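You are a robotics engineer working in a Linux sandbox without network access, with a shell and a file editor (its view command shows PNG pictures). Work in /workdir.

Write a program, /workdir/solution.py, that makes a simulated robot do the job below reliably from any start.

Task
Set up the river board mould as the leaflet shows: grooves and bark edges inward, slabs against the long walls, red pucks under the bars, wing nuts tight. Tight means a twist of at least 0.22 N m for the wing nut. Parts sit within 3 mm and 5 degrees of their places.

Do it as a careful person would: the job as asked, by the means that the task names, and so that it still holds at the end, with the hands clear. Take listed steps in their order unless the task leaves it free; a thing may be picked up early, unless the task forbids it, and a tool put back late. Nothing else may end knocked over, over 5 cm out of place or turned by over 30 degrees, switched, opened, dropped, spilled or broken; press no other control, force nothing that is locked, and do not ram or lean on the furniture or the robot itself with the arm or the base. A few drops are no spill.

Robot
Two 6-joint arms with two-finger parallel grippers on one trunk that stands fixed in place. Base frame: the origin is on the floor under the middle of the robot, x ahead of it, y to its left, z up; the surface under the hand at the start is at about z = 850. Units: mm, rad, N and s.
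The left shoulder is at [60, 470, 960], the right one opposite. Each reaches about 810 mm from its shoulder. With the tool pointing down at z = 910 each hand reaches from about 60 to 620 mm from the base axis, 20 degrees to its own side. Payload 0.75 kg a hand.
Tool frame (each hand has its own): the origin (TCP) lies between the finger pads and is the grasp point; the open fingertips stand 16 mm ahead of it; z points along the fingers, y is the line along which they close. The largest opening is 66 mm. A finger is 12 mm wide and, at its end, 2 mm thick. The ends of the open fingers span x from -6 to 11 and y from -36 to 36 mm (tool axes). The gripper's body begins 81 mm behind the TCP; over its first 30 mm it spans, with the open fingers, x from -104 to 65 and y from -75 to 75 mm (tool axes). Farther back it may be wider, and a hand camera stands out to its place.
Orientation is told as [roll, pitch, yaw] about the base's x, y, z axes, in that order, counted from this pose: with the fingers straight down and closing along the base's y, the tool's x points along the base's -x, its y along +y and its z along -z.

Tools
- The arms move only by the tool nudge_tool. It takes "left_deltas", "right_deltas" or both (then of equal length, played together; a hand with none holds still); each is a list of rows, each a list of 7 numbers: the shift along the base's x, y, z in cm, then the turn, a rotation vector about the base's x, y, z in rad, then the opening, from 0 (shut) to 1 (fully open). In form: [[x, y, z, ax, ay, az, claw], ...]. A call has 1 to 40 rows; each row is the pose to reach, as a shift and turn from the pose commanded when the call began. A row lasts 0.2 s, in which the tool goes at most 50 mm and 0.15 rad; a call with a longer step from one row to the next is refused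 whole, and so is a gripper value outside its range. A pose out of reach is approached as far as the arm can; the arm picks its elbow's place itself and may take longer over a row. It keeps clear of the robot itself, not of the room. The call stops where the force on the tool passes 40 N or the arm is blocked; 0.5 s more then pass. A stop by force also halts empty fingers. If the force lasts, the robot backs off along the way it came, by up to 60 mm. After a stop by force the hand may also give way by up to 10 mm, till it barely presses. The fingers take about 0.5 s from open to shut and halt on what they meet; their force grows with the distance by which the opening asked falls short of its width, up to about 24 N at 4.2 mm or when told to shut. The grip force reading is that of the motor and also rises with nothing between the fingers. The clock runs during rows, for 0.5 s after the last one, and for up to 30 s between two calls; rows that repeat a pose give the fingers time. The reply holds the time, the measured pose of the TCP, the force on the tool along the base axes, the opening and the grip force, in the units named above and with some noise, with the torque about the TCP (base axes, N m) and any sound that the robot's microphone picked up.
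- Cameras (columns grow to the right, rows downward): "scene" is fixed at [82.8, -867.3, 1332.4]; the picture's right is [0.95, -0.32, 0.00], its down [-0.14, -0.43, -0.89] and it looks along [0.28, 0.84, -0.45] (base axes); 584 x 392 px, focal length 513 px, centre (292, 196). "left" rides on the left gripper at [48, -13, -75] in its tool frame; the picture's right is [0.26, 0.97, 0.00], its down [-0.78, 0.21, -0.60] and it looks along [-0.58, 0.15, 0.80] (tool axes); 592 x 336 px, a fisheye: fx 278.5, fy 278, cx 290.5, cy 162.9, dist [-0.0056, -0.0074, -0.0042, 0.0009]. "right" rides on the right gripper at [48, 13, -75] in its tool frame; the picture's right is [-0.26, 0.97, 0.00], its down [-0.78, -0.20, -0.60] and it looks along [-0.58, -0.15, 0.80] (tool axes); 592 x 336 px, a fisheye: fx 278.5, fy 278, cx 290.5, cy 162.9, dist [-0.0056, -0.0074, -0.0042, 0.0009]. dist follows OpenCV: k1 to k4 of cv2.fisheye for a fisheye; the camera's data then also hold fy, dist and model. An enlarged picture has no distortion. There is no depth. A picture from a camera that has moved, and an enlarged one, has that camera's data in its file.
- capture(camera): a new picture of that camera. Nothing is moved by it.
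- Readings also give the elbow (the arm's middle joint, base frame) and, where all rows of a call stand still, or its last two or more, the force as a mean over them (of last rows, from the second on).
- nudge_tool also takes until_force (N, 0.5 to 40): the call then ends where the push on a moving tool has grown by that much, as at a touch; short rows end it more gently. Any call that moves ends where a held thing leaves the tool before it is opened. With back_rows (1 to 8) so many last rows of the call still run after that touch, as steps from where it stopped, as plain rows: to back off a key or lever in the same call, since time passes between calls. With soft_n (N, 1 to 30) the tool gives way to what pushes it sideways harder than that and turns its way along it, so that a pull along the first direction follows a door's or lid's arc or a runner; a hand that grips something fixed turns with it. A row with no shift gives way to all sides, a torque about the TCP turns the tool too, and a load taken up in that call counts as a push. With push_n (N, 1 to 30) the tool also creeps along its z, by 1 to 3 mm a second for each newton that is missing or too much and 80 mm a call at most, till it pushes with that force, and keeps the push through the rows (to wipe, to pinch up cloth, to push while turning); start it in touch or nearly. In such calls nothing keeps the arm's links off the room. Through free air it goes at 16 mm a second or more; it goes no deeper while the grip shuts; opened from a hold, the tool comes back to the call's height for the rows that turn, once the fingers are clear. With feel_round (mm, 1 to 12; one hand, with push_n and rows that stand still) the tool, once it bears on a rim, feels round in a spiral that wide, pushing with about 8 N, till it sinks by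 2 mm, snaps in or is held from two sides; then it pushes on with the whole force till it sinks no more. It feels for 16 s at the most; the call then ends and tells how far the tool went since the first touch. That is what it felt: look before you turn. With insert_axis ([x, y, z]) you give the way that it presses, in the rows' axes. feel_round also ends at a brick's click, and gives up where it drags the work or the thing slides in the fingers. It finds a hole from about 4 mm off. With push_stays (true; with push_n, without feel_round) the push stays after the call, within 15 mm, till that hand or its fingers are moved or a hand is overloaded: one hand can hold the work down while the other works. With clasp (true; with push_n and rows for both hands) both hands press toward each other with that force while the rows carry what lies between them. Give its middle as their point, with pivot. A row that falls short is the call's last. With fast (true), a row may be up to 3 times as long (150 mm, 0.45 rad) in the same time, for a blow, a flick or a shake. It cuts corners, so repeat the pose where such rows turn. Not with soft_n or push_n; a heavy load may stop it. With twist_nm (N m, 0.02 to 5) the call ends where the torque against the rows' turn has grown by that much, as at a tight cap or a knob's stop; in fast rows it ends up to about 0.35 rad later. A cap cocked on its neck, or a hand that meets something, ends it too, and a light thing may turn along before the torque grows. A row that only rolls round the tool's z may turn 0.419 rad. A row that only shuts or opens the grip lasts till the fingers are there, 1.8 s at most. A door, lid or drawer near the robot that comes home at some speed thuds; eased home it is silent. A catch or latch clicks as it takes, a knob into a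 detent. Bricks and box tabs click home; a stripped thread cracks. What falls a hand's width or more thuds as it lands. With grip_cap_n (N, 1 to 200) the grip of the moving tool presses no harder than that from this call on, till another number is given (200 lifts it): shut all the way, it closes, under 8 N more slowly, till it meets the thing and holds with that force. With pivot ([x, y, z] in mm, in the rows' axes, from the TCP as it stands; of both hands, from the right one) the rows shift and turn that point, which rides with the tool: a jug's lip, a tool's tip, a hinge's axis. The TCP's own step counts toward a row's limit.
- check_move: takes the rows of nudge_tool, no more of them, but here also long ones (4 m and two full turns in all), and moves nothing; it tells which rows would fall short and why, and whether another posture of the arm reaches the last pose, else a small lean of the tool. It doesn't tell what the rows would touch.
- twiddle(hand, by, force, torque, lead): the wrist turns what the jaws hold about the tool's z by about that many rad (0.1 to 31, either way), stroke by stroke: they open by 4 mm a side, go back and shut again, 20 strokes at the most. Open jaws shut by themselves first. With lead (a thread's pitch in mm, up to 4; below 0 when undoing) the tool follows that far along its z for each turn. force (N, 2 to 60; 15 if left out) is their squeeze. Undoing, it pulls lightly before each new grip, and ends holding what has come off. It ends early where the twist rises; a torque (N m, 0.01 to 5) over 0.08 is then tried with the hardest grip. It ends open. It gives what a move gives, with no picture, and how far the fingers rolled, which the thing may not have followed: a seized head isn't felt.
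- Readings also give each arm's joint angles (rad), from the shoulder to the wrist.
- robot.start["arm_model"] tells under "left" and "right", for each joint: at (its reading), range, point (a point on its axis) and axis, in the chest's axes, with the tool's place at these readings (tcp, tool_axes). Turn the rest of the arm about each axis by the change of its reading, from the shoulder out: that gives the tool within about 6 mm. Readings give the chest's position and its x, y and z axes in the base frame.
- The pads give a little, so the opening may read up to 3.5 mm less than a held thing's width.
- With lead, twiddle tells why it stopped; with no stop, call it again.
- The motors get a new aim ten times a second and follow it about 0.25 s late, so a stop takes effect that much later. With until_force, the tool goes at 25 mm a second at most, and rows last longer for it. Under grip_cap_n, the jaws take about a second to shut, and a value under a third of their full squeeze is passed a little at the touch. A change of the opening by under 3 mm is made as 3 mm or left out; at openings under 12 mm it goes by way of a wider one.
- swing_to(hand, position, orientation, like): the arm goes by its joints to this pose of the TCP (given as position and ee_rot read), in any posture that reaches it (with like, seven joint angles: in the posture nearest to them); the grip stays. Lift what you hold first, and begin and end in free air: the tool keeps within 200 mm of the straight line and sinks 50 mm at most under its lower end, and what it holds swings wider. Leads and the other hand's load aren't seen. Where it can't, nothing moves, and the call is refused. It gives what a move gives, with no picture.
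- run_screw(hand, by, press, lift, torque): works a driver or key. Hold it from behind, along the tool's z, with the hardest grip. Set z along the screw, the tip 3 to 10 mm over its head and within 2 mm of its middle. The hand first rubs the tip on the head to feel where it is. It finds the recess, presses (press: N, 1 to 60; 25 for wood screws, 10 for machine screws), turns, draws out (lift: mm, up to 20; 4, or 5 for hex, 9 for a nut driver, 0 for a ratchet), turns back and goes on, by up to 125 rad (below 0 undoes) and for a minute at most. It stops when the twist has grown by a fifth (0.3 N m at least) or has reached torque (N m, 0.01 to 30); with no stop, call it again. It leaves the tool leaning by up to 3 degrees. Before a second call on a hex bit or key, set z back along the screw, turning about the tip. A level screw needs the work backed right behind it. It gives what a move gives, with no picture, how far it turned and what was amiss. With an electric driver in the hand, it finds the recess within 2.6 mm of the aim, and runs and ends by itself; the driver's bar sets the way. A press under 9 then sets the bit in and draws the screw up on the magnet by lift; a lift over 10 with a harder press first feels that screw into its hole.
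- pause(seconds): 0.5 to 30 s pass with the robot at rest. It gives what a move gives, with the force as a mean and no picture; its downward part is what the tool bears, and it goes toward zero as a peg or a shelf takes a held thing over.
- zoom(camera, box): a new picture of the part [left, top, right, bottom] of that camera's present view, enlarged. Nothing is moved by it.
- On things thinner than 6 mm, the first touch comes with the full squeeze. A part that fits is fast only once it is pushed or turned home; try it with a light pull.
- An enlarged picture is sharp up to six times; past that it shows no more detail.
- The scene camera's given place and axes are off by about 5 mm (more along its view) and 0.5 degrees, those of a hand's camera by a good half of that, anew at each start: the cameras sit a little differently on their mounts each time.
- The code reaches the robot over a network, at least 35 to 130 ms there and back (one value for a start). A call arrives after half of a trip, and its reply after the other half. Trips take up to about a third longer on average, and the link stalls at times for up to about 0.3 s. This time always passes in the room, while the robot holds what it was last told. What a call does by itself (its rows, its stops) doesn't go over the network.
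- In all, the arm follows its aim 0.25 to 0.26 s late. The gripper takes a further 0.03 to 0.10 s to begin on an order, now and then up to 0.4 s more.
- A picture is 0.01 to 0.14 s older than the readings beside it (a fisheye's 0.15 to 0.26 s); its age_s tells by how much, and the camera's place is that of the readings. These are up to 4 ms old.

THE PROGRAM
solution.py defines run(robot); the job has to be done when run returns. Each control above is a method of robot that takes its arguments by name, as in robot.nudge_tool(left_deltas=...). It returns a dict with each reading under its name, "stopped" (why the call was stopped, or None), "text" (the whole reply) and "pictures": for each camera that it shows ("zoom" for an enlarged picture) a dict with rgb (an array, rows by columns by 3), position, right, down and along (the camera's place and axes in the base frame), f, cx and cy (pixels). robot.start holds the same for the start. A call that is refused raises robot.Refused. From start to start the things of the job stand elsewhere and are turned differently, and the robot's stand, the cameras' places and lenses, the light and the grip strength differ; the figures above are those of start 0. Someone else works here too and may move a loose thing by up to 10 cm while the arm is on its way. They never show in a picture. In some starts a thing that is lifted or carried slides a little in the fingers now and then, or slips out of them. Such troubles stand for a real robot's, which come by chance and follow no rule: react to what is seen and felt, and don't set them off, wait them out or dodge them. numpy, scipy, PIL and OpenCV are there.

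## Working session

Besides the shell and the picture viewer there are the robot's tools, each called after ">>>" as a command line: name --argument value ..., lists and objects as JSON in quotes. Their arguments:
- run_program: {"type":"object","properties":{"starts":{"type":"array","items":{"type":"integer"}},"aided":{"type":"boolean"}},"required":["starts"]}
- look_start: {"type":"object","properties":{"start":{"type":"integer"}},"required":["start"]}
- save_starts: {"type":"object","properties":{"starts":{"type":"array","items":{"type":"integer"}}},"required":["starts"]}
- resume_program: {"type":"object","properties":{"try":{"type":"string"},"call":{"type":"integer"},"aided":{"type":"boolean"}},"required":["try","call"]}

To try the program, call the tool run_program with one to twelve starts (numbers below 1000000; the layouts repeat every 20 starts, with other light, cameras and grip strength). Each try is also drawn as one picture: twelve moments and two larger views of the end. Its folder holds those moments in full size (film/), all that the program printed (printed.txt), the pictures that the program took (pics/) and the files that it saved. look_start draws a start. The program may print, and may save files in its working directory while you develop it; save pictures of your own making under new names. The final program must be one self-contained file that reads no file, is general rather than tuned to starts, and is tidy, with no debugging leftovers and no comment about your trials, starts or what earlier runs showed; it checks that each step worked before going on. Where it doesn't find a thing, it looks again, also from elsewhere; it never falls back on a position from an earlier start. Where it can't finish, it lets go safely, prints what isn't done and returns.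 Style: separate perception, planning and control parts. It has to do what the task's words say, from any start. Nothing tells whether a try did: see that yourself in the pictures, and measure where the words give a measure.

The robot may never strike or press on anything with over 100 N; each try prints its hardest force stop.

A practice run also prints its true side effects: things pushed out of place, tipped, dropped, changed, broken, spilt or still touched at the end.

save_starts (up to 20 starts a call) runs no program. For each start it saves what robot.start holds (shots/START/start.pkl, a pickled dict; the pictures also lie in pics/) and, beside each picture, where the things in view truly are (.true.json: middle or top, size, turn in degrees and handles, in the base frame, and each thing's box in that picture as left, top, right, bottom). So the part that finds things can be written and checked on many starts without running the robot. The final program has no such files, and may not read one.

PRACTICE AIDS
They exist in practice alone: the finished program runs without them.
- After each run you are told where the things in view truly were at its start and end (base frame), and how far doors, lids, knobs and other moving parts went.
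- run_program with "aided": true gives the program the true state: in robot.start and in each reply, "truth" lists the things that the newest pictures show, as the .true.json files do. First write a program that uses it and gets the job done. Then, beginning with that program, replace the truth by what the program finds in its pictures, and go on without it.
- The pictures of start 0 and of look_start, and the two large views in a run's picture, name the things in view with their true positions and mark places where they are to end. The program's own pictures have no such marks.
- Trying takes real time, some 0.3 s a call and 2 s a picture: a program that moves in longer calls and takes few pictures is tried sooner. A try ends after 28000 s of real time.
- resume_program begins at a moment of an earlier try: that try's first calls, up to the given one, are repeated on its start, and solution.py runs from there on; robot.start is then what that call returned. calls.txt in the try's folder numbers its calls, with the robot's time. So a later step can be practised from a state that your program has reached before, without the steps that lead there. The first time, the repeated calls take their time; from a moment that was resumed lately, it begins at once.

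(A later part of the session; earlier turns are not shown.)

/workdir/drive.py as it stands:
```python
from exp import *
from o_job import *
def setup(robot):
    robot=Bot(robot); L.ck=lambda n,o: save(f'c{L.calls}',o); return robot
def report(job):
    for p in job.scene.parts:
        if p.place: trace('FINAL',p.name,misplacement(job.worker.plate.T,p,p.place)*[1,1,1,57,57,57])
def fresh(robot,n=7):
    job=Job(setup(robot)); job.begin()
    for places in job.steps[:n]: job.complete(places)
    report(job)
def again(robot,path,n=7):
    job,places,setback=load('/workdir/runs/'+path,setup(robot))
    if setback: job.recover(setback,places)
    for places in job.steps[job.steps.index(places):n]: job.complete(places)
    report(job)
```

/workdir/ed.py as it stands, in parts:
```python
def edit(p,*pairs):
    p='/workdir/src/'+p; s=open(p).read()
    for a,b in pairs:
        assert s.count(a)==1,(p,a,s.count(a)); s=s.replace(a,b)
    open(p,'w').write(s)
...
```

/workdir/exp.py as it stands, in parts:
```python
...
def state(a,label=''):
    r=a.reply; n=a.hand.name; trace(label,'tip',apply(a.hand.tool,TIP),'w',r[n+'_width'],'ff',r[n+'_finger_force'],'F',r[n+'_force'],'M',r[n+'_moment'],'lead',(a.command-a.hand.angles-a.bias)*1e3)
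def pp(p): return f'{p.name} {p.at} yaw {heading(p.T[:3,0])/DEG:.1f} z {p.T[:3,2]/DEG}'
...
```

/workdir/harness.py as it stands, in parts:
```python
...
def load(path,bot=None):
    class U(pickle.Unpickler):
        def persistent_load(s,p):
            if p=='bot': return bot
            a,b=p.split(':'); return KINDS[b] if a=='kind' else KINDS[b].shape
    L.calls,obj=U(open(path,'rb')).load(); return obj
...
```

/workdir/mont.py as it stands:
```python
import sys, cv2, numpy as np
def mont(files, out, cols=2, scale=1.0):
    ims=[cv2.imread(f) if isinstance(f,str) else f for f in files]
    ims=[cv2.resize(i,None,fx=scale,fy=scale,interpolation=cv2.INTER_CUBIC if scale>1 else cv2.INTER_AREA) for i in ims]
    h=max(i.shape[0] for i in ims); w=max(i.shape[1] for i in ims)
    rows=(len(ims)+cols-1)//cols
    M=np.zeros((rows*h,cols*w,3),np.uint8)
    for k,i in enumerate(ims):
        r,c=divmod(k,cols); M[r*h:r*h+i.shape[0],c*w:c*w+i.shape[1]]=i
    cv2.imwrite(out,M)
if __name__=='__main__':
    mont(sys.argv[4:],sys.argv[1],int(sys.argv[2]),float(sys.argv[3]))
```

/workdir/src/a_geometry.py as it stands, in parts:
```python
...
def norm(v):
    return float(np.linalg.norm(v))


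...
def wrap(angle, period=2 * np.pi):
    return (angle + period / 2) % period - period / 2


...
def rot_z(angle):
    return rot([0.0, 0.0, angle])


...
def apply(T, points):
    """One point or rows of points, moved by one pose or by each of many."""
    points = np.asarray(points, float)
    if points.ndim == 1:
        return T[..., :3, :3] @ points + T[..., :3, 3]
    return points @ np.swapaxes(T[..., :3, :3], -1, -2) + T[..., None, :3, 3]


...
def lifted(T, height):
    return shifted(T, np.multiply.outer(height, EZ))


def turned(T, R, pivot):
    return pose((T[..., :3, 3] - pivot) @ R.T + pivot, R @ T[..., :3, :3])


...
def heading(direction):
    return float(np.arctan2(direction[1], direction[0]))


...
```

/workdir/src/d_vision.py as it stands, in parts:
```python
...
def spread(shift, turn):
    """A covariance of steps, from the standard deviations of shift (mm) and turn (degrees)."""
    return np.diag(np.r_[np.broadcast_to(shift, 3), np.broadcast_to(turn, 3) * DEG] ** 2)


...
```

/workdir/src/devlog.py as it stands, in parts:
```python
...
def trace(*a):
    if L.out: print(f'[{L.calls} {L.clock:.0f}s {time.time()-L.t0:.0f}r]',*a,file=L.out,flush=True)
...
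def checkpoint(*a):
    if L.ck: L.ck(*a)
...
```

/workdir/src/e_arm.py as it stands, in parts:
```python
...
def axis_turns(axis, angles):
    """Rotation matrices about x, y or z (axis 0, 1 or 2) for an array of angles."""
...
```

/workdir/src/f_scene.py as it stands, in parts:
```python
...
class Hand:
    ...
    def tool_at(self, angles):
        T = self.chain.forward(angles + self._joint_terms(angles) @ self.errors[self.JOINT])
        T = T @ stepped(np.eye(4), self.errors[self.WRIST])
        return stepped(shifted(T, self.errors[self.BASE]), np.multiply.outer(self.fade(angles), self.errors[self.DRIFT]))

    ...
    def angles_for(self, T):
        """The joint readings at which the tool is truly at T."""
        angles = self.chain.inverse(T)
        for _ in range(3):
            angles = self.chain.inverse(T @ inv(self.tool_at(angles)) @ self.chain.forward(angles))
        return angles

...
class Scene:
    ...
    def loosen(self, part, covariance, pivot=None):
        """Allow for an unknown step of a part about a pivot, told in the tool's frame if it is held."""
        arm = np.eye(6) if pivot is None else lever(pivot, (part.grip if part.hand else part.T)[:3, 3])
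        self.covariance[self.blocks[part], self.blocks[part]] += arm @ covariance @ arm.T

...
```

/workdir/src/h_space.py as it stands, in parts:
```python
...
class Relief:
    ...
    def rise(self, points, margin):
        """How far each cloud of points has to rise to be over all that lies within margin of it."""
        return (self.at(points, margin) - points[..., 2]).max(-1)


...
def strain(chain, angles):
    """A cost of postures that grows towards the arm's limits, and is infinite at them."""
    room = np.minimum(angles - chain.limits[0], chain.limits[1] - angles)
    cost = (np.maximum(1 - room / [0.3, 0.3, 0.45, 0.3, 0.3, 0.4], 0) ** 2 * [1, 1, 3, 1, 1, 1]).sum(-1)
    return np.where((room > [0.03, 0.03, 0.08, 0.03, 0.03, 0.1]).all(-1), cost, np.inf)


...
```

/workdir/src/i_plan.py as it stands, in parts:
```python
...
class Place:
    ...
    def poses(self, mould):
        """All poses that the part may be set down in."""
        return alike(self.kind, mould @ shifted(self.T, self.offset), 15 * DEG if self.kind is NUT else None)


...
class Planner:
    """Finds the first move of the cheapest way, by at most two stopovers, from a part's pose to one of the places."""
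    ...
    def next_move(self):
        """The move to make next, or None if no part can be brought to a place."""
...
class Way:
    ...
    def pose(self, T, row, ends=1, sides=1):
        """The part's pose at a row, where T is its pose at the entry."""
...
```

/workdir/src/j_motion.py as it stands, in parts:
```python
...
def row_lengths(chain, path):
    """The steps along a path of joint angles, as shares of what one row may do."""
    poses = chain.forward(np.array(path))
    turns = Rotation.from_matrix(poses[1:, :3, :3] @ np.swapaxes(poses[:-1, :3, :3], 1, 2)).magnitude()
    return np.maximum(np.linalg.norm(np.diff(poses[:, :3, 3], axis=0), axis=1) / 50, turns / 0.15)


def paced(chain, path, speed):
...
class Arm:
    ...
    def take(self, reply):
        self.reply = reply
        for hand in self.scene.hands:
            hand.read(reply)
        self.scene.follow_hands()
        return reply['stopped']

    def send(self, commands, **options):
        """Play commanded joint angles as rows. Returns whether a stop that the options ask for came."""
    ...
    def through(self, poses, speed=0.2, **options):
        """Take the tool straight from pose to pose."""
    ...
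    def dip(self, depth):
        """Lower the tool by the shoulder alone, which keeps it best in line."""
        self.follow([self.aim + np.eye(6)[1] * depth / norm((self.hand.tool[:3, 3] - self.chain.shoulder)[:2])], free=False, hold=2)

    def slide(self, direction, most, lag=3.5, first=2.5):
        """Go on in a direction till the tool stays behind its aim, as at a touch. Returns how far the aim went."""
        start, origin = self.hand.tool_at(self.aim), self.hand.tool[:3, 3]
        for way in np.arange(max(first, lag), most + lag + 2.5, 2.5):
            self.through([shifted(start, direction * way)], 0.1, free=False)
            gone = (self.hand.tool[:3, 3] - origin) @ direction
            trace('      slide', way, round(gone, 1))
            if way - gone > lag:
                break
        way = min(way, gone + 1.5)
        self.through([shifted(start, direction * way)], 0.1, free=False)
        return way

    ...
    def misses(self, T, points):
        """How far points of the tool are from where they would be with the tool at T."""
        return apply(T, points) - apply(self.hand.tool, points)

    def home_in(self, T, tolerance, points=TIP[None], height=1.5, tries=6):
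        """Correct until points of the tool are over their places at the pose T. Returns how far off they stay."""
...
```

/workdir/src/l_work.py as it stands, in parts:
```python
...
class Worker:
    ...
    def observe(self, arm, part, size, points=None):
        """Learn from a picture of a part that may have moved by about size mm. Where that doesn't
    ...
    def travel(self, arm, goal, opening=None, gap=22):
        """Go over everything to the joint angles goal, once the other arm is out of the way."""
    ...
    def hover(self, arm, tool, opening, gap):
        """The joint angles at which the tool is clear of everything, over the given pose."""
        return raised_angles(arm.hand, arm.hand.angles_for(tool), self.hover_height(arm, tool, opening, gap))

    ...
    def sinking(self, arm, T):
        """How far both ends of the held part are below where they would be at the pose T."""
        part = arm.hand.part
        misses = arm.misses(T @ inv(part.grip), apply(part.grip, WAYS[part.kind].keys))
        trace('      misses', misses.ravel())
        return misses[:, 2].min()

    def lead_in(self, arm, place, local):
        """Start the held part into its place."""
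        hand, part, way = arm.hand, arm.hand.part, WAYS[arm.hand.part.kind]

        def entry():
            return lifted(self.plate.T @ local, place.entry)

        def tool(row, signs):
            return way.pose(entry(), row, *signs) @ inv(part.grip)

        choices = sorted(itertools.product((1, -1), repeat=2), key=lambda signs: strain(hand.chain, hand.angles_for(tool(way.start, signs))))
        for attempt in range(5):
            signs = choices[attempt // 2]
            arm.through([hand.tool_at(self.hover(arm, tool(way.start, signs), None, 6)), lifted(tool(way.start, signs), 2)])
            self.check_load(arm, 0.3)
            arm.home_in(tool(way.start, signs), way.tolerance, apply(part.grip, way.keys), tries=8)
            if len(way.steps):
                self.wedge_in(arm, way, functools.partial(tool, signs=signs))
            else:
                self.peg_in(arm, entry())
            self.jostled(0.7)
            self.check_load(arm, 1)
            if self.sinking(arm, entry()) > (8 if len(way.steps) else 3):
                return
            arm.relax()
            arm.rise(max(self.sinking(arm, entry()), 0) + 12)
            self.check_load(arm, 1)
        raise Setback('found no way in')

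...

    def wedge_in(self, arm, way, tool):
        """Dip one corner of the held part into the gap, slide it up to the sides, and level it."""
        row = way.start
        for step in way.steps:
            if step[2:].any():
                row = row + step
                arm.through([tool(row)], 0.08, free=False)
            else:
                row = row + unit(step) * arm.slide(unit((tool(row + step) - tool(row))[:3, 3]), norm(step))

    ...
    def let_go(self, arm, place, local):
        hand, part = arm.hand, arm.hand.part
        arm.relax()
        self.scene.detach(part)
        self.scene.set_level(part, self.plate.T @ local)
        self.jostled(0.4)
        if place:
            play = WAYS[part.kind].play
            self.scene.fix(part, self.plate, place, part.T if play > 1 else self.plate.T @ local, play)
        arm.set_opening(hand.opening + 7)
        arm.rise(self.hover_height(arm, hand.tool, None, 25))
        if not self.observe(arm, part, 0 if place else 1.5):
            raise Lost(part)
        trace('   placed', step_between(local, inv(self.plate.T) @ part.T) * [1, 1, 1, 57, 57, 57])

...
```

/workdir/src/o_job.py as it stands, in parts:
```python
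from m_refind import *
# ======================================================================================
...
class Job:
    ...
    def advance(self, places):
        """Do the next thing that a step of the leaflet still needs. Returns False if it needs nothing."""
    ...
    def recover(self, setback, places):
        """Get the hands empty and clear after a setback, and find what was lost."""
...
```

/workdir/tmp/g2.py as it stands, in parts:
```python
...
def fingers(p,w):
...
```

```bash
cd /workdir; cat src/g_search.py; cat exp.py; cat ed.py; cat lg lr
```

```text
from f_scene import *
# ======================================================================================
# Perception 3: finding parts without knowing where they lie
# ======================================================================================


def board_colour(shots):
    """The middling colour of the wood that fills most of the pictures."""
    pixels = np.vstack([shot.image[::6, ::6].reshape(-1, 3) for shot in shots])
    wooden = (warmth(pixels) > 0.14) & (redness(pixels) < 0.15) & (pixels[:, 0] > 90)
    return np.median(pixels[wooden], 0) if wooden.sum() > 50 else np.array([185.0, 155, 110])


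def colour_match(look, rgb, wood):
    """How well colours suit a material, from 0 to 1, in light that gives the board the colour wood."""
    warm, red, bright = warmth(rgb) - warmth(wood), redness(rgb) - redness(wood), rgb.mean(-1) / wood.mean()
    grey = ramp(-warm, 0.06, 0.13)
    return {DARK: grey * ramp(-bright, -0.8, -0.6),
            WHITE: grey * ramp(bright, 0.6, 0.9),
            METAL: grey * ramp(bright, 0.2, 0.35),
            MIRROR: np.maximum(grey, ramp(-bright, -0.75, -0.55) * ramp(-red, -0.1, -0.05)) * ramp(bright, 0.12, 0.25),
            RED: ramp(red, 0.18, 0.3),
            WALNUT: ramp(-bright, -0.8, -0.65) * ramp(red, 0.01, 0.06) * ramp(-red, -0.3, -0.2),
            ASH: ramp(bright, 0.7, 0.9) * (1 - grey)}[look]


class Overhead:
    """Shots redrawn as seen from straight above at one height: their edges and how well their colour suits a look."""

    DIRECTIONS = 12

    def __init__(self, shots, z, region, margin, cell, look, covers=()):
        self.low, self.cell, self.z = region[:, :2].min(0) - margin, cell, z
        xs, ys = np.meshgrid(*(np.arange(a, b, cell) for a, b in zip(self.low, region.max(0)[:2] + margin)))
        outline = cv2.convexHull(np.rint((region[:, :2] - self.low) / cell).astype(np.int32))
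        self.within = cv2.fillConvexPoly(np.zeros(xs.shape, np.float32), outline, 1)
        points = np.dstack([xs, ys, np.full(xs.shape, z)])
        self.seen, sums = np.zeros(xs.shape), np.zeros((*xs.shape, 3))
        for shot in shots:
            seen = shot.shows(points)
            if not seen.any():
                continue
            sparse = points[::3, ::3]
            hidden = shot.hidden(sparse.reshape(-1, 3), covers).reshape(sparse.shape[:2]).astype(np.uint8)
            seen &= cv2.dilate(hidden, np.ones((3, 3))).repeat(3, 0).repeat(3, 1)[:len(xs), :xs.shape[1]] == 0
            rgb = shot.colours(shot.project(points)[0])
            dx, dy = (cv2.Sobel(np.sqrt(rgb + 10), -1, *order, scale=1 / 4) for order in ((1, 0), (0, 1)))
            energy = (dx * dx + dy * dy).sum(-1) + 0.6
            weight = seen * ((shot.eye[2] - z) / np.linalg.norm(points - shot.eye, axis=-1)) ** 6
            sums += weight[..., None] * np.dstack([(dx * dx - dy * dy).sum(-1) / energy, 2 * (dx * dy).sum(-1) / energy,
                                                   colour_match(look, rgb, board_colour([shot]))])
            self.seen += weight
        means = (sums / (self.seen[..., None] + 0.01)).astype(np.float32)
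        unseen = (0.01 / (self.seen + 0.01)).astype(np.float32)
        doubled = 2 * np.pi * np.arange(self.DIRECTIONS) / self.DIRECTIONS
        self.edges = [np.maximum(means[..., 0] * np.cos(a) + means[..., 1] * np.sin(a), 0).astype(np.float32) + 0.25 * unseen
                      for a in doubled]
        self.colour = means[..., 2] + 0.4 * unseen

    def soften(self, tolerance):
        """Let edges count that lie up to tolerance beside their place."""
        size = 2 * round(tolerance / self.cell) + 1
        self.edges = [cv2.blur(cv2.dilate(layer, np.ones((size, size))), (size, size)) for layer in self.edges]
        return self

    def spots(self, most, apart):
        """Places of the right colour with edges in all directions."""
        def blurred(layer):
            return cv2.GaussianBlur(layer.astype(np.float32) * (self.seen > 0.02), (0, 0), 7 / self.cell)

        score = np.min([blurred(layer) for layer in self.edges], 0) * (0.1 + blurred(self.colour)) * self.within
        found = []
        for _ in range(most):
            y, x = np.unravel_index(score.argmax(), score.shape)
            found.append(np.array([*(self.low + np.array([x, y]) * self.cell), self.z]))
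            cv2.circle(score, (int(x), int(y)), round(apart / self.cell), 0, -1)
        return found

    def sweep(self, templates, most, apart):
        """The best places of templates. Each is a pose at x = y = 0, the points and normals of its
        outline, and points inside. Returns scores and poses, with the best first."""
        pad = int(max(np.abs(t[1]).max() for t in templates) / self.cell) + 2
        *edges, colour = (np.pad(layer, pad) for layer in (*self.edges, self.colour))
        rows, columns = self.colour.shape

        def mean(layers, points):
            total = np.zeros((rows, columns), np.float32)
            for layer, (x, y) in zip(layers, np.rint(points / self.cell).astype(int) + pad):
                total += layer[y:y + rows, x:x + columns]
            return total / len(points)

        best, which = np.zeros((rows, columns), np.float32), np.zeros((rows, columns), int)
        for index, (_, outline, normals, inside) in enumerate(templates):
            bins = np.rint(np.arctan2(normals[:, 1], normals[:, 0]) / np.pi * self.DIRECTIONS).astype(int)
            score = mean([edges[b % self.DIRECTIONS] for b in bins], outline) * mean(itertools.repeat(colour), inside)
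            which[score > best] = index
            best = np.maximum(best, score)
        best *= self.within
        found = []
        for _ in range(most):
            y, x = np.unravel_index(best.argmax(), best.shape)
            found.append((float(best[y, x]), shifted(templates[which[y, x]][0], [*(self.low + np.array([x, y]) * self.cell), 0])))
            cv2.circle(best, (int(x), int(y)), round(apart / self.cell), 0, -1)
        return found


def spread_out(points, count):
    """Indices of some points that lie far from each other."""
    chosen, distance = [0], np.linalg.norm(points - points[0], axis=1)
    while len(chosen) < min(count, len(points)):
        chosen.append(int(distance.argmax()))
        distance = np.minimum(distance, np.linalg.norm(points - points[chosen[-1]], axis=1))
    return chosen


def top_templates(shape, rest, yaws):
    """Templates of the top face of a shape that rests at the pose rest."""
    height = np.sort(apply(rest, shape.samples[:, :3])[:, 2])[-len(shape.samples) // 4]
    seen = shape.seen_from(apply(inv(rest), [0, 0, 1e5]))
    points, normals = apply(rest, seen[:, :3]), seen[:, 6:9] @ rest[:3, :3].T
    top = np.abs(points[:, 2] - height) < 1
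    points, normals = points[top], normals[top]
    some = spread_out(np.c_[points[:, :2] / np.ptp(points[:, :2], axis=0) ** 0.5, normals[:, :2]], 56)
    low, high = points.min(0), points.max(0)
    grid = np.array([[x, y, height - 1] for x in np.linspace(low[0], high[0], 12)[1:-1]
                     for y in np.linspace(low[1], high[1], 12)[1:-1]])
    grid = grid[np.min([solid.distance(apply(inv(rest), grid)) for solid in shape.solids], 0) < -0.5]
    grid = grid[spread_out(grid, 20)]
    turns = [pose(R=rot_z(yaw)) for yaw in yaws]
    return height, [(turn @ rest, *(apply(turn, p)[:, :2] for p in (points[some], normals[some], grid))) for turn in turns]


def best_shots(shots, point, count):
    """The shots that see a point from nearest and steepest."""
    seeing = [s for s in shots if s.shows(point, 25) and not s.hidden(point[None])[0]]
    return sorted(seeing, key=lambda s: norm(s.eye - point) ** 3 / s.focal / (s.eye[2] - point[2]) ** 2)[:count]


def evenly_supported(fit, body):
    """The share of a body's edges that the pictures bear out, with a say for the short ones too."""
    hits, directions = [], []
    for edges in fit.edges:
        mine = edges.owner == edges.bodies.index(body)
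        hits.append(np.minimum(edges.matched(edges.linearised([])[0], 1.5)[1][mine] / 0.5, 1))
        directions.append(np.abs(edges.tangents[mine]) @ (np.ptp(body.shape.corners, axis=0) > 100))
    if sum(map(len, hits)) < 12:
        return 0.0
    hits, lengthwise = np.concatenate(hits), np.concatenate(directions) > 0.7
    return float(np.mean([hits[group].mean() for group in (lengthwise, ~lengthwise) if group.any()]))


def tried(kind, T, shots, others, tilt):
    """A guess of a part's pose, settled on the shots that see it best, and how well they bear it out."""
    body = Body(kind.name, kind.shape, T)
    centre = apply(T, kind.shape.centre)
    covariance = lever(centre, body.at) @ spread([2.5, 2.5, 0.7 + min(tilt, 4) / 2], [tilt, tilt, 150 / kind.shape.radius + 1]) \
        @ lever(centre, body.at).T
    fit = Fit(best_shots(shots, centre, 4), [body], [body], covariance, others, 3.5 if kind is NUT else 5.0).hunt(300).settle()
    if tilt < 1:
        body.T = pose([*body.at[:2], T[2, 3]], rot_z(heading(body.T[:3, 0])))
    return evenly_supported(fit, body), body


def flat_guesses(kind, shots, region, levels, covers, most):
    """Poses in which a part with a flat top may lie on one of the levels, with a rough score."""
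    cell = 2.5 if kind.shape.radius > 50 else 1.5
    count = int(kind.period * kind.shape.radius / (1.8 * cell)) + 1
    found = []
    for R, z in itertools.product(kind.rests, levels):
        height, templates = top_templates(kind.shape, kind.resting(R, z), np.arange(count) * kind.period / count)
        found += Overhead(shots, height, region, kind.shape.radius * 0.6, cell, kind.look, covers).soften(cell).sweep(templates, most, 15)
    return sorted(found, key=lambda item: -item[0])[:most + len(levels)]


def sighted_template(shape, rest, eye, z):
    """The template of a shape at the pose rest, as the eye sees it against the level z."""
    def cast(points):
        return (eye + (points - eye) * (z - eye[2]) / (points[:, 2:] - eye[2]))[:, :2]

    local_eye = apply(inv(rest), eye)
    seen = shape.seen_from(local_eye, rest[2, :3])[::2]
    seen = seen[~np.any([solid.hides(local_eye, seen[:, :3], -0.4) for solid in shape.solids], 0)]
    points, ahead, inside = (cast(apply(rest, seen[:, :3] + step)) for step in (0, seen[:, 3:6], -1.5 * unit(seen[:, 6:9])))
    return rest, points, unit((ahead - points)[:, ::-1] * [1, -1]), inside[::3]


def nut_guesses(kind, shots, region, levels, covers, most):
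    """Poses in which a wing nut may stand or lie: grey spots with edges in all directions are tried."""
    found = []
    for z in levels:
        overhead = Overhead(shots, z + 10, region, 20, 1.5, kind.look, covers)
        spots = [spot for spot in overhead.spots(most + 8, 22)
                 if all(solid.distance(apply(inv(body.T), spot)) > 2 for body in covers for solid in body.shape.solids)]
        for spot in spots[:most]:
            for shot in best_shots(shots, spot, 1):
                eye = shot.eye - [*spot[:2], 0]
                near = Overhead([shot], spot[2], circle(24, 8, spot[:2]), 25, 1.0, kind.look).soften(1.0)
                for R in kind.rests:
                    yaws = np.arange(0, np.pi if R is UPRIGHT else 2 * np.pi, 10 * DEG)
                    found += near.sweep([sighted_template(kind.shape, kind.resting(rot_z(yaw) @ R, z), eye, spot[2])
                                         for yaw in yaws], 2, 14)
    found.sort(key=lambda item: -item[0])
    return [(score, T) for i, (score, T) in enumerate(found)
            if all(norm(step_between(T, other)[:3]) > 4 for _, other in found[:i])][:2 * most]


def seek(kind, shots, region, levels, others, count):
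    """Up to count parts of a kind that the shots show within a region, apart from the other bodies."""
    guesses = (nut_guesses if kind is NUT else flat_guesses)(kind, shots, region, levels, others if kind is NUT else [], count + 3)
    results = []
    for score, T in guesses:
        if all(clearance(Body(kind.name, kind.shape, T), other, 0) > -6 for other in others):
            tilt = 4 if kind is END or T[2, 2] < 0.5 else 0.5
            results.append((score, *tried(kind, T, shots, others, tilt)))
    found = []
    for score, support, body in sorted(results, key=lambda result: -result[1] * result[0] ** 0.5):
        ok = len(found) < count and support > 0.5 and all(clearance(body, other, 0) > -3 for other in [*others, *found]) \
            and all(norm((body.at - other.at)[:2]) > 12 for other in [*others, *found] if other.shape is kind.shape)
        trace('   seek', kind.name, '*' if ok else ' ', round(score, 2), round(support, 2), apply(body.T, kind.shape.centre).round(0), round(heading(body.T[:3, 0]) / DEG), round(angle_between(body.T[:3, 2], EZ) / DEG))
        if ok:
            found.append(body)
    return found


def find_plate(shots):
    """The mould's frame, roughly, with its y pointing away from the robot."""
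    rest = pose((0, 0, TABLE_Z + BOARD_THICKNESS + PLATE_HEIGHT))
    height, templates = top_templates(BASE_PLATE.shape, rest, np.arange(-180, 0, 4) * DEG)
    return Overhead(shots, height, rectangle(400, 440) + [420, 0], 170, 5, DARK).soften(8).sweep(templates, 1, 60)[0]


def learn(scene, shot, parts=None, fingers=False, wide=True, least=0.45):
    """Update the scene from a shot, if the fit is borne out. Returns the fit, or None."""
    fit = scene.fit(shot, parts, fingers, wide)
    support, count = fit.support()
    trace('   learn', shot.hand.name, round(support, 2), count, (fit.strayed()[:6] * [1, 1, 1, 57, 57, 57]).round(1))
    if support < least or count < 25:
        return None
    scene.accept(fit)
    return fit


def resting_spread(part):
    """How far off a part that was just found may be: most are known to lie flat on the board."""
    centre = apply(part.T, part.shape.centre)
    loose = part.kind is END or part.T[2, 2] < 0.9999
    covariance = spread([4, 4, 3 if loose else 0.15], [4 if loose else 0.05] * 2 + [200 / part.shape.radius])
    return lever(centre, part.at) @ covariance @ lever(centre, part.at).T
from harness import *
from k_survey import *
def grasp(point,closing,approach):
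    z=unit(approach); y=unit(np.array(closing)-z*np.dot(closing,z)); R=np.c_[np.cross(y,z),y,z]
    return pose(np.array(point)-R@TIP,R)
def look(a,points,label,least=120,parts=None):
    s=a.shoot(points,least); f=learn(a.scene,s,parts,fingers=True,least=0.3); s.refresh(); snapshot(s,a.scene.parts+s.screens,label); return s
def state(a,label=''):
    r=a.reply; n=a.hand.name; trace(label,'tip',apply(a.hand.tool,TIP),'w',r[n+'_width'],'ff',r[n+'_finger_force'],'F',r[n+'_force'],'M',r[n+'_moment'],'lead',(a.command-a.hand.angles-a.bias)*1e3)
def pp(p): return f'{p.name} {p.at} yaw {heading(p.T[:3,0])/DEG:.1f} z {p.T[:3,2]/DEG}'
def hover(a,T,h=60,op=None):
    if op: a.claw=op/66
    up=shifted(a.hand.tool,[0,0,max(0,1010-a.hand.tool[2,3])]); path=[a.hand.angles_for(up)] if a.chain.room(a.hand.angles_for(up))>0 else []
    a.glide(path+[a.hand.angles_for(shifted(T,[0,0,h+30])),a.hand.angles_for(shifted(T,[0,0,h]))],hold=2)
def resume(robot,path):
    robot=Bot(robot); sv=load('/workdir/runs/'+path,robot)
    for a in sv.arms:
        a.hand.read(robot.start)
        if path.startswith('022'): a.bias=np.zeros(6); a.resync()
    return robot,sv,sv.scene
def dip(a,mm,label=''):
    tip=apply(a.hand.tool,TIP); r=norm((tip-a.chain.shoulder)[:2]); a.follow([a.aim+[0,mm/r,0,0,0,0]],free=False); state(a,label+f' dip {mm}')
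def scene_zoom(robot,pt,label,half=22):
    p=SC[0]; d=np.array(pt)-p['position']; u=p['cx']+p['f']*(d@p['right'])/(d@p['along']); v=p['cy']+p['f']*(d@p['down'])/(d@p['along'])
    im=robot.zoom(camera='scene',box=[u-half,v-half,u+half,v+half])['pictures']['zoom']['rgb'][...,::-1].copy()
    im=cv2.resize(im,(300,300*im.shape[0]//im.shape[1])); cv2.putText(im,f'{L.calls} {label}',(3,16),0,0.5,(0,255,255),1); cv2.imwrite(f'snap/{L.calls:04d}_sc.jpg',im)
SC=[pickle.load(open('/workdir/shots/0/start.pkl','rb'))['pictures']['scene']]
def edit(p,*pairs):
    p='/workdir/src/'+p; s=open(p).read()
    for a,b in pairs:
        assert s.count(a)==1,(p,a,s.count(a)); s=s.replace(a,b)
    open(p,'w').write(s)
def between(p,a,b,new):
    p='/workdir/src/'+p; s=open(p).read(); i=s.index(a); j=s.index(b,i) if b else len(s); open(p,'w').write(s[:i]+new+s[j:])
#!/bin/bash
# show the log of the newest (or given) run, compactly
d=${1:-$(ls -d /workdir/runs/*|tail -1)}; echo $d
grep -v "${2:-NOPE}" $d/log.txt | sed 's/  */ /g; s/\[ /[/g; s/ \]/]/g; s/ [0-9]*r\]/]/; s/long wall/LW/g; s/end wall/EW/g; s/wing nut/nut/g; s/ slab//g' | tr -d "'" | cut -c1-200
#!/bin/bash
# lr run from to [exclude]
./lg runs/$1 "${4:-home [1-9]\| CK }" | awk -v a=$2 -v b=$3 '{n=substr($1,2)+0; if(n>=a&&n<=b)print}' | cut -c1-${W:-150}
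```

```bash
cd /workdir; tail -22 runs/030_start3/log.txt | cut -c1-170; ls runs/030_start3/*.ck | tail -3; cat > tmp/n1.py <<'E'
import sys; sys.path.insert(0,'/workdir')
from drive import *
job,places,sb=load('/workdir/runs/030_start3/c762.ck')
L.out=sys.stdout
for p in job.scene.parts:
    if p.kind is NUT: print(pp(p))
h=job.scene.hands[0]; print(h.chain.lengths,h.chain.limits)
m=Planner(job.scene,job.worker.plate,NUT,job.steps[6]).next_move()
print(m.hand.name,m.cost,m.place and m.place.T[:3,3],m.point,m.grasp)
E
python3 tmp/n1.py
```

```text
[757 1279s 1508r]       misses [-0.19 -0.38 -1.94 -0.19 -0.38 -1.94]
[758 1280s 1511r]       misses [-0.08 -0.37 -0.85 -0.08 -0.37 -0.85]
[762 1285s 1518r]    fit right [  0.92 288.  ] [-0.01  0.    0.07 -0.    0.01 -0.  ] ['plate 0.80', 'long wall 0.97', 'bar 0.99', 'ash slab 0.86', 'end wall 0.70', 'washe
[762 1285s 1518r]    saw washer 0.83 [ 0.02 -0.09 -0.05 -0.    0.    0.  ]
[762 1285s 1518r]    placed [ 0.1  -0.07 -0.05 -0.   -0.    0.  ]
[762 1285s 1518r] CK c762 call 762
[762 1285s 1518r] FINAL long wall [-0.34  1.1   0.01  0.02 -0.02 -0.01]
[762 1285s 1518r] FINAL bar [-0.59  1.13 -0.24 -0.   -0.01 -0.12]
[762 1285s 1518r] FINAL bar [ 1.01  0.84 -0.25  0.03 -0.03 -0.05]
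[762 1285s 1518r] FINAL walnut slab [-2.24 -0.04  0.03  0.06  0.04  0.01]
[762 1285s 1518r] FINAL ash slab [ 1.26  1.23 -0.17  0.    0.04  0.01]
[762 1285s 1518r] FINAL puck [ 0.48  0.69 -0.    0.01  0.    0.  ]
[762 1285s 1518r] FINAL puck [-1.52 -0.73  0.12  0.01  0.01 -0.  ]
[762 1285s 1518r] FINAL puck [-0.24  0.13  0.12  0.01 -0.   -0.  ]
[762 1285s 1518r] FINAL puck [-0.48  0.21  0.12  0.   -0.    0.  ]
[762 1285s 1518r] FINAL end wall [-0.75  1.6  -0.01  0.02 -0.02  0.16]
[762 1285s 1518r] FINAL end wall [ 0.35  0.37 -0.32  0.02  0.01 -0.21]
[762 1285s 1518r] FINAL washer [-0.14 -0.15  0.01  0.   -0.   -0.  ]
[762 1285s 1518r] FINAL washer [-0.37  0.02 -0.01  0.   -0.   -0.  ]
[762 1285s 1518r] FINAL washer [-0.1   0.12  0.03 -0.    0.   -0.  ]
[762 1285s 1518r] FINAL washer [ 0.1  -0.07 -0.05 -0.   -0.    0.  ]
[762 1285s 1518r] FINAL long wall [-0.83 -0.83 -0.16  0.08  0.04  0.01]
runs/030_start3/c708.ck
runs/030_start3/c762.ck
runs/030_start3/c80.ck
wing nut [ 274.37 -422.08  862.02] yaw 84.9 z [-0.   0.  57.3]
wing nut [ 395.96 -446.18  869.49] yaw 110.7 z [53.55 20.29  1.82]
wing nut [ 343.67 -429.37  861.99] yaw 83.8 z [-0.  -0.  57.3]
wing nut [ 488.51 -419.18  869.74] yaw 11.4 z [ 11.29 -56.16   0.97]
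[0, 305.8246883428477, 299.98703305309715, 0, 0, 199.71634885506998] [[-3.05 -3.19  0.27 -3.05  0.2  -3.06]
 [ 3.05 -0.15  2.91  3.06  2.2   3.05]]
right 0.35573681008091396 [ 80.  -87.5  58. ] [0.  0.  6.5] [[ 1.   -0.    0.09 -4.58]
 [-0.   -1.   -0.    0.  ]
 [ 0.09 -0.   -1.   18.65]
 [ 0.    0.    0.    1.  ]]
```

```bash
cd /workdir; python3 - <<'E'
from ed import *
edit('j_motion.py',("""    turns = Rotation.from_matrix(poses[1:, :3, :3] @ np.swapaxes(poses[:-1, :3, :3], 1, 2)).magnitude()
    return np.maximum(np.linalg.norm(np.diff(poses[:, :3, 3], axis=0), axis=1) / 50, turns / 0.15)
""","""    turns = Rotation.from_matrix(poses[1:, :3, :3] @ np.swapaxes(poses[:-1, :3, :3], 1, 2)).magnitude()
    rolls = ~np.diff(path, axis=0)[:, :5].any(1)
    return np.maximum(np.linalg.norm(np.diff(poses[:, :3, 3], axis=0), axis=1) / 50, turns / np.where(rolls, 0.41, 0.15))
"""),("""    def slide(self, direction""","""    def roll(self, angle, step=0.39, wait=0, **options):
        \"\"\"Turn the tool about its own axis by the last joint alone, after so many rows for the fingers.\"\"\"
        turns = np.outer(np.r_[np.zeros(wait), np.linspace(0, angle, int(abs(angle) / step) + 2)[1:]], np.eye(6)[5])
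        self.aim = self.aim + turns[-1]
        return self.send(self.command + turns, **options)

    def slide(self, direction"""))
edit('l_work.py',("""            if len(way.steps):
                self.wedge_in(arm, way, functools.partial(tool, signs=signs))
""","""            if len(way.steps):
                self.wedge_in(arm, way, functools.partial(tool, signs=signs))
            elif part.kind is NUT:
                self.thread_in(arm, entry())
"""),("""    def wedge_in(self""","""    def thread_in(self, arm, entry):
        \"\"\"Press the held nut lightly on its stud, and turn it till it sinks.\"\"\"
        arm.dip(6 - self.sinking(arm, entry))
        pressed = arm.hand.tool_at(arm.aim)
        for angle in (-20, -40):
            self.sinking(arm, entry)  # dev
            arm.through([turned(pressed, rot_z(angle * DEG), entry[:3, 3])], 0.6, free=False)

    def wedge_in(self"""))
E
cat > solution.py <<'E'
import sys; sys.path.insert(0,'/workdir')
from drive import *
def run(robot):
    job,places,sb=load('/workdir/runs/030_start3/c762.ck',setup(robot))
    places=job.steps[6]
    for i in range(2):
        try: job.advance(places)
        except Setback as e:
            trace('!!!',e); job.recover(e,places)
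        checkpoint('s',(job,places,None))
    for a in job.arms: state(a)
E
```

```text
(no output)
```

>>> resume_program --try "030_start3" --call 762

```text
start 3: the program ran to its end; ended at 1501 s after 123 calls; force stops 1, the hardest at 40 N; side effects: none; picture: runs/031_start3/film.png
truly, at the start (base frame, mm): long mould wall middle [527.0, 10.0, 882.0], turned -96.0 degrees; end wall middle [433.0, 427.0, 882.0], turned -96.0 degrees; clamp bar middle [390.0, -199.0, 870.0], turned -96.0 degrees; long mould wall middle [586.0, 4.0, 882.0], turned 84.0 degrees; end wall middle [553.0, 543.0, 877.0], turned 45.0 degrees; clamp bar middle [384.0, -259.0, 870.0], turned -96.0 degrees; walnut slab middle [455.0, 250.0, 874.0], turned 174.0 degrees; ash slab middle [465.0, 341.0, 874.0], turned 174.0 degrees; pressure puck middle [283.0, -309.0, 869.0], turned -96.0 degrees; wide washer middle [278.0, -361.0, 871.0], turned -96.0 degrees; pressure puck middle [353.0, -316.0, 869.0], turned -96.0 degrees; wide washer middle [347.0, -368.0, 871.0], turned -96.0 degrees; pressure puck middle [436.0, -331.0, 869.0], turned 6.0 degrees; wide washer middle [417.0, -375.0, 871.0], turned -96.0 degrees; pressure puck middle [518.0, -349.0, 869.0], turned 44.0 degrees; wide washer middle [487.0, -383.0, 871.0], turned -96.0 degrees
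truly, at the end (base frame, mm): long mould wall middle [285.0, 29.0, 899.0], turned -96.0 degrees; end wall middle [387.0, 170.0, 899.0], turned -96.0 degrees; clamp bar middle [366.0, -60.0, 927.0], turned -96.0 degrees; long mould wall middle [461.0, 11.0, 899.0], turned 84.0 degrees; end wall middle [360.0, -130.0, 899.0], turned -96.0 degrees; clamp bar middle [381.0, 98.0, 927.0], turned 84.0 degrees; walnut slab middle [325.0, 26.0, 891.0], turned -96.0 degrees; ash slab middle [420.0, 14.0, 891.0], turned 84.0 degrees; pressure puck middle [419.0, -65.0, 911.0], turned -12.0 degrees; wide washer middle [452.0, -68.0, 936.0], turned 121.0 degrees; pressure puck middle [312.0, -55.0, 911.0], turned -173.0 degrees; wide washer middle [278.0, -52.0, 936.0], turned 68.0 degrees; pressure puck middle [433.0, 95.0, 911.0], turned -121.0 degrees; wide washer middle [294.0, 107.0, 936.0], turned -26.0 degrees; wide washer middle [468.0, 90.0, 936.0], turned -34.0 degrees; wing nut middle [259.0, -246.0, 872.0], turned -5.0 degrees
```

```bash
cd /workdir; W=130 ./lr 031_start3 0 2000 "home [1-9]\| fit \|seek"; ls runs/031_start3/snap | tr '\n' ' '
```

```text
runs/031_start3
[762 0s] === move nut right place 0.4 [0. 0. 6.5] lean 5
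[765 1298s] saw nut 0.7 [0.25 0.5 0. 0. -0. 0.48]
[765 1298s] home 0 [-1.27 0.9 -10.91] 0.9
[767 1301s] home 0 [0.92 -0.81 -0.86] 0.0
[769 1304s] shut 15.5 16.0 skew 0.2
[771 1306s] saw nut 0.67 [-0.07 0.04 0.41 1.11 0.08 0.76]
[771 1306s] release cost 0.15564002347032588
[774 1320s] saw nut 0.8 [0.36 -0.09 0.19 -0.19 0.25 -0.09]
[776 1322s] saw nut 0.75 [0.05 0.09 0.05 -0.1 0.03 -0.02]
[776 1322s] home 0 [0.05 -2.02 -1.57 0.05 -2.02 -1.57] 0.3
[778 1325s] misses [-0.57 0.4 -1.94 -0.57 0.4 -1.94]
[779 1326s] misses [-0.59 0.63 1.62 -0.59 0.63 1.62]
[780 1328s] misses [0.34 0.89 1.55 0.34 0.89 1.55]
[782 1330s] saw nut 0.64 [-0.13 0.22 0.15 0.96 0.51 -0.03]
[782 1330s] misses [0.91 0.9 1.08 0.91 0.9 1.08]
[783 1332s] misses [0.9 0.96 1.1 0.9 0.96 1.1]
[785 1333s] saw nut 0.65 [0.01 0.02 -0.04 -0.32 -0.15 0.03]
[787 1340s] saw nut 0.77 [0.26 -0.14 0.02 -0.17 -0.25 -0.]
[787 1340s] home 0 [-0.39 -1.41 -2.67 -0.39 -1.41 -2.67] 0.4
[791 1345s] misses [0.37 -0.19 -2.87 0.37 -0.19 -2.87]
[792 1347s] misses [0.12 -0.41 2.99 0.12 -0.41 2.99]
[793 1349s] misses [0.79 0.56 4.74 0.79 0.56 4.74]
[795 1351s] saw nut 0.64 [0.04 0.07 0.27 0.64 0.45 -0.06]
[795 1351s] misses [0.64 0.36 4.75 0.64 0.36 4.75]
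[797 1354s] misses [-0.54 -0.68 -0.16 -0.54 -0.68 -0.16]
[801 1358s] !!! lost a nut
[807 1372s] refind [0.41]
[815 1394s] refind [0.36]
[815 1394s] CK c815 call 815
[815 1394s] === move nut right place 0.4 [0. -0. 6.5] lean 5
[817 1403s] saw nut 0.71 [0.36 0.22 0.01 -0. 0. 0.72]
[817 1403s] home 0 [-1.7 0.3 -10.] 0.7
[819 1406s] home 0 [-0.2 0.69 -2.1] 0.4
[821 1408s] shut 15.5 16.0 skew 0.2
[823 1410s] saw nut 0.72 [0.13 -0.29 -0.29 -1.09 0.6 -0.11]
[823 1410s] release cost 0.5569289606354757
[825 1416s] saw nut 0.81 [-0.26 0.08 0.21 -0.26 0.26 0.02]
[827 1418s] saw nut 0.82 [-0.07 -0. 0.06 -0.07 0.13 0.03]
[827 1418s] home 0 [-1.84 -2.14 -2.26 -1.84 -2.14 -2.26] 0.4
[835 1429s] misses [-1.04 -0.65 -6.32 -1.04 -0.65 -6.32]
[836 1430s] misses [-1.24 -0.56 -5.25 -1.24 -0.56 -5.25]
[837 1432s] misses [-2.09 -0.3 -4.73 -2.09 -0.3 -4.73]
[839 1434s] saw nut 0.76 [-0.21 0.24 0.16 0.64 0.77 0.]
[839 1434s] misses [-2.1 -0.38 -5.07 -2.1 -0.38 -5.07]
[840 1436s] misses [-1.85 -0.39 -5.05 -1.85 -0.39 -5.05]
[842 1437s] saw nut 0.71 [-0.1 0.08 0.01 0.34 0.42 -0.03]
[844 1444s] saw nut 0.74 [0.05 -0. -0.1 -0.03 -0.2 0.05]
[844 1444s] home 0 [0.07 3.46 -1.76 0.07 3.46 -1.76] 1.3
[852 1454s] misses [-2.28 0.38 -3.56 -2.28 0.38 -3.56]
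[853 1456s] misses [-2.77 0.78 -2.48 -2.77 0.78 -2.48]
[854 1458s] misses [-4.45 3.41 -2.39 -4.45 3.41 -2.39]
[856 1460s] saw nut 0.58 [0.28 0.02 0.13 -0.05 -0.07 0.07]
[856 1460s] misses [-5.75 5.44 -2.26 -5.75 5.44 -2.26]
[857 1462s] misses [-5.53 5.55 -2.22 -5.53 5.55 -2.22]
[859 1463s] saw nut 0.61 [0.27 -0.17 0.17 -0.25 -0.28 0.07]
[861 1470s] saw nut 0.67 [0.27 -0.04 0.28 -0.02 -0.5 0.04]
[861 1470s] home 0 [-4.83 1.04 -6.77 -4.83 1.04 -6.77] 1.3
[869 1480s] misses [-3.2 1.19 -9.45 -3.2 1.19 -9.45]
[870 1482s] misses [-3.48 1.08 -9.44 -3.48 1.08 -9.44]
[871 1484s] STOPPED nudge_tool stopped in row 7 (right hand): the force on the tool passed its limit at 40 N (the readings are fro
[871 1484s] !!! stopped in row 7 (right hand): the force on the tool passed its limit at 40 N (the readings are from after the sto
[874 1487s] saw nut 0.67 [0.45 -0.22 0.52 -0.49 -1.1 0.08]
[874 1487s] release cost 0.1741415837215273
[876 1491s] saw nut 0.71 [0.06 0.01 -0.01 0.12 0.13 0.07]
[878 1493s] saw nut 0.72 [-0.03 0.02 -0.05 0.09 0.11 0.05]
[878 1493s] home 0 [-1.86 1.94 -8.49 -1.86 1.94 -8.49] 0.7
[881 1496s] misses [-0.7 1.1 -0.16 -0.7 1.1 -0.16]
[885 1501s] saw nut 0.72 [-0.67 0.28 -0.03 -0. -0. 1.2]
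[885 1501s] placed [1.59 -0.04 -0.03 0. -0. 1.21]
[885 1501s] CK c885 call 885
[885 1501s] tip [253.57 483.73 1085.45] w 34.8 ff 0.1 F [0.8, 0.5, 1.5] M [-0.02, 0.11, 0.0] lead [2.71 -6.72 -8.12 -3.39 3.48 0.8
[885 1501s] tip [262.02 -244.69 898.57] w 22.6 ff 0.0 F [0.5, 0.4, -1.1] M [-0.02, -0.02, -0.06] lead [2.32 -15.94 -5.83 -2.97 1.2
0765_see.jpg 0771_see.jpg 0774_see.jpg 0776_see.jpg 0782_see.jpg 0785_see.jpg 0787_see.jpg 0795_see.jpg 0801_see.jpg 0805_look.jpg 0807_look.jpg 0809_look.jpg 0811_look.jpg 0813_look.jpg 0815_look.jpg 0817_see.jpg 0823_see.jpg 0825_see.jpg 0827_see.jpg 0839_see.jpg 0842_see.jpg 0844_see.jpg 0856_see.jpg 0859_see.jpg 0861_see.jpg 0874_see.jpg 0876_see.jpg 0878_see.jpg 0885_see.jpg 
```

```bash
cd /workdir; rm -f tmp/a.png; S=runs/031_start3/snap; python3 mont.py tmp/a.png 3 0.62 $S/0782_see.jpg $S/0795_see.jpg $S/0801_see.jpg $S/0805_look.jpg $S/0827_see.jpg $S/0839_see.jpg $S/0856_see.jpg $S/0861_see.jpg $S/0874_see.jpg; cat runs/031_start3/printed.txt | tail -5; ls runs/031_start3 runs/031_start3/pics | head -60 | tr '\n' ' '
```

```text
runs/031_start3: c815.ck c885.ck calls.txt film film.png log.txt pics printed.txt rec.txt snap solution.py  runs/031_start3/pics: 818_zoom.json 818_zoom.png 821_zoom.json 821_zoom.png 827_zoom.json 827_zoom.png 830_zoom.json 830_zoom.png 832_zoom.json 832_zoom.png 838_zoom.json 838_zoom.png 842_zoom.json 842_zoom.png 844_zoom.json 844_zoom.png 852_zoom.json 852_zoom.png 858_zoom.json 858_zoom.png 862_zoom.json 862_zoom.png 864_zoom.json 864_zoom.png 866_zoom.json 866_zoom.png 868_zoom.json 868_zoom.png 870_zoom.json 870_zoom.png 872_zoom.json 872_zoom.png 874_zoom.json 874_zoom.png 881_zoom.json 881_zoom.png 883_zoom.json 883_zoom.png 885_zoom.json 885_zoom.png 897_zoom.json 897_zoom.png 900_zoom.json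 900_zoom.png 902_zoom.json 902_zoom.png 
```

View /workdir/tmp/a.png

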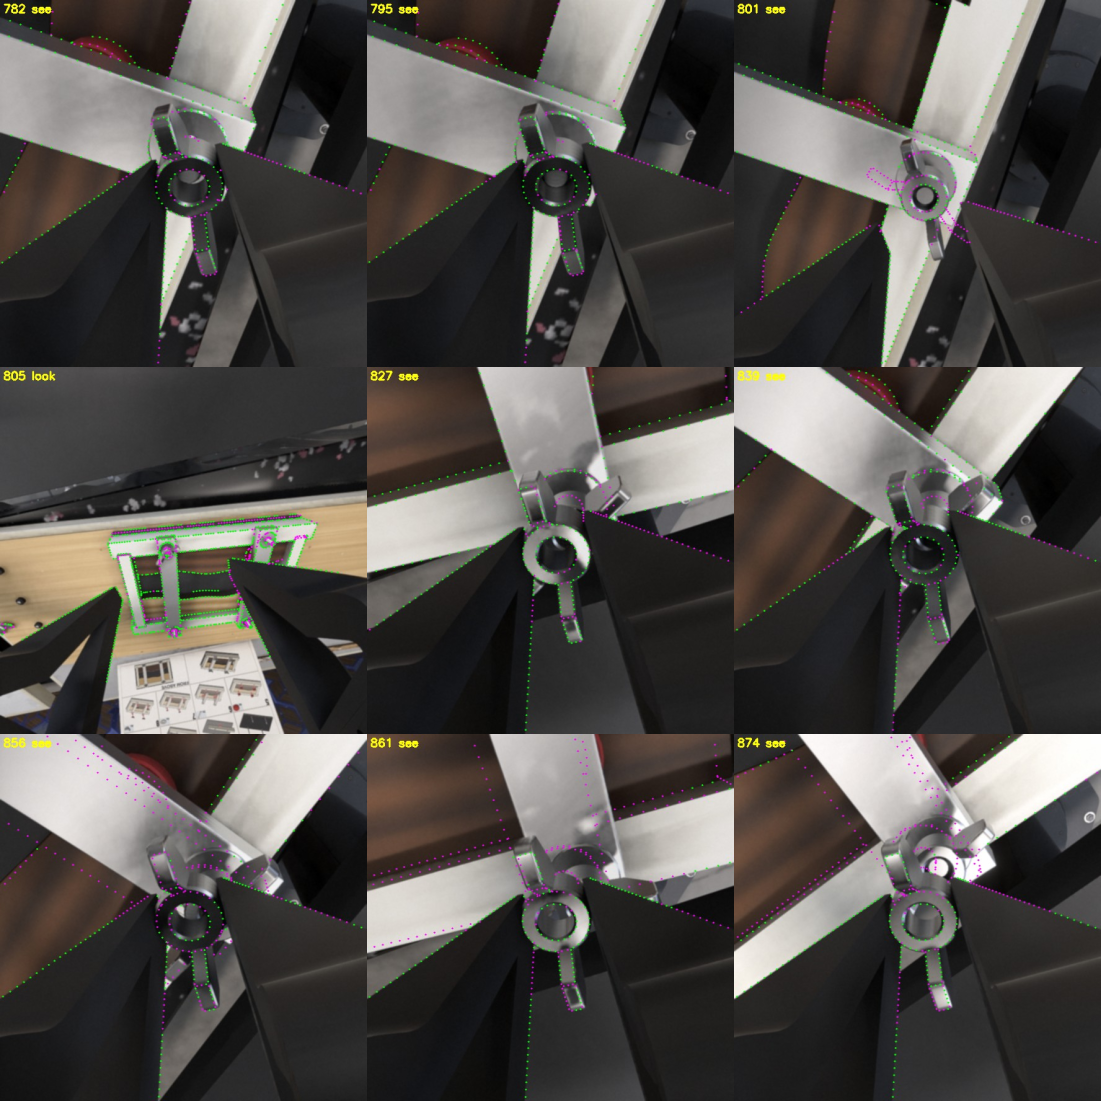

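```bash
cd /workdir; python3 - <<'E'
from ed import *
edit('l_work.py',("""            play = WAYS[part.kind].play
            self.scene.fix(part, self.plate, place, part.T if play > 1 else self.plate.T @ local, play)
""","""            play, T = WAYS[part.kind].play, self.plate.T @ local
            T = T if part.shape.radius > 50 else pose(T[:3, 3], part.T[:3, :3])
            self.scene.fix(part, self.plate, place, part.T if play > 1 else T, play)
"""))
E
cat > src/n_nuts.py <<'E'
from m_refind import *
# ======================================================================================
# Control 5: running the wing nuts down, with the fingers as a fork round the hub
# ======================================================================================

PITCH = 1.25
FORK_GAP, FORK_CLEAR = 22.0, 53.0
FORK_POINT, NUT_POINT = np.array([0.0, 0.0, 9.0]), np.array([0.0, 0.0, 16.0])
WING_PLAY = 0.75


def fork_angles(hand, nut):
    """The joint angles at which the last joint's axis passes most steeply through a nut, and their cost."""
    leans, point = np.arange(0, 30, 1.0) * DEG, apply(nut.T, NUT_POINT)
    R = rot_z(heading(point - hand.chain.shoulder)) @ axis_turns(1, -leans) @ TOOL_DOWN
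    angles = hand.angles_for(pose(point - R @ FORK_POINT, R))
    costs = strain(hand.chain, angles) + 25 * leans ** 2
    return angles[costs.argmin()], costs.min()


def wing_angle(hand, angles, nut):
    """By how much a nut's wings are behind the tool's x, for a tool that turns clockwise."""
    return wrap(heading(nut.T[:3, 0]) - heading(hand.tool_at(angles)[:3, 0]), np.pi)
E
sed -i 's/from m_refind import/from n_nuts import/' src/o_job.py
cat > solution.py <<'E'
import sys; sys.path.insert(0,'/workdir')
from drive import *
def st(a,l=''):
    r=a.reply; n=a.hand.name
    trace(l,'j6',round(a.hand.angles[5],3),'lag',round(a.command[5]-a.hand.angles[5],3),'Mz',round(float(np.dot(r[n+'_moment'],a.hand.tool[:3,2])),2),'w',r[n+'_width'],'ff',r[n+'_finger_force'],'F',r[n+'_force'],apply(a.hand.tool,FORK_POINT))
def screw(job,nut,step,twist,most):
    w=job.worker; sc=job.scene
    hand=min(sc.hands,key=lambda h:fork_angles(h,nut)[1]); arm=w.arms[hand]
    def goal():
        a=fork_angles(hand,nut)[0]; a[5]=0; a[5]=wrap(0.15-wing_angle(hand,a,nut)+1.3,np.pi)-1.3; return a
    a=goal(); trace('fork',hand.name,a,np.arccos(-hand.tool_at(a)[2,2])/DEG,wing_angle(hand,a,nut))
    w.travel(arm,w.hover(arm,hand.tool_at(a),FORK_CLEAR,15),FORK_CLEAR); w.observe(arm,nut,0.3)
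    arm.through([hand.tool_at(goal())])
    for i in range(20):
        a=goal(); T=hand.tool_at(a)
        if norm(arm.misses(T,FORK_POINT))>1.8: arm.home_in(T,1.3,FORK_POINT[None],tries=3)
        arm.claw=FORK_GAP/66; j=hand.angles[5]
        stop=arm.roll(1.9-j,step,wait=2,twist_nm=twist); st(arm,f'stroke {i} {stop}')
        if stop:
            st(arm,'paused') if not arm.take(arm.robot.pause(seconds=0.6)) else 0
            for k in range(30):
                arm.roll(0.03); st(arm,f' step {k}')
                if abs(np.dot(arm.reply[hand.name+'_moment'],hand.tool[:3,2]))>most: break
        turn=hand.angles[5]-j+wing_angle(hand,np.r_[hand.angles[:5],j],nut)-WING_PLAY
        nut.T=lifted(nut.T@pose(R=rot_z(-turn)),-turn*PITCH/2/np.pi)
        sc.loosen(nut,spread([0,0,0.4],[0,0,10]))
        arm.claw=FORK_CLEAR/66
        if stop: arm.roll(-0.3); 
        else: arm.roll(goal()[5]-hand.angles[5],wait=2)
        st(arm,'back')
        w.observe(arm,nut,0); trace('   nut',(inv(w.plate.T)@nut.T)[:3,3],'wing',wing_angle(hand,hand.angles,nut))
        if stop: break
    arm.rise(40); w.observe(arm,nut,0); trace('   nut',(inv(w.plate.T)@nut.T)[:3,3])
def run(robot):
    job,places,sb=load('/workdir/runs/030_start3/c762.ck',setup(robot))
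    places=job.steps[6]
    try:
      for step,twist,most in ((0.2,0.25,1.0),(0.39,0.25,0.1)):
        job.advance(places)
        checkpoint('s',(job,places,None))
        nut=next(p for p in job.scene.parts if p.kind is NUT and p.place and not p.tight)
        screw(job,nut,step,twist,most); nut.tight=True
    except Exception as e:
        import traceback; trace(traceback.format_exc())
E
```

```text
(no output)
```

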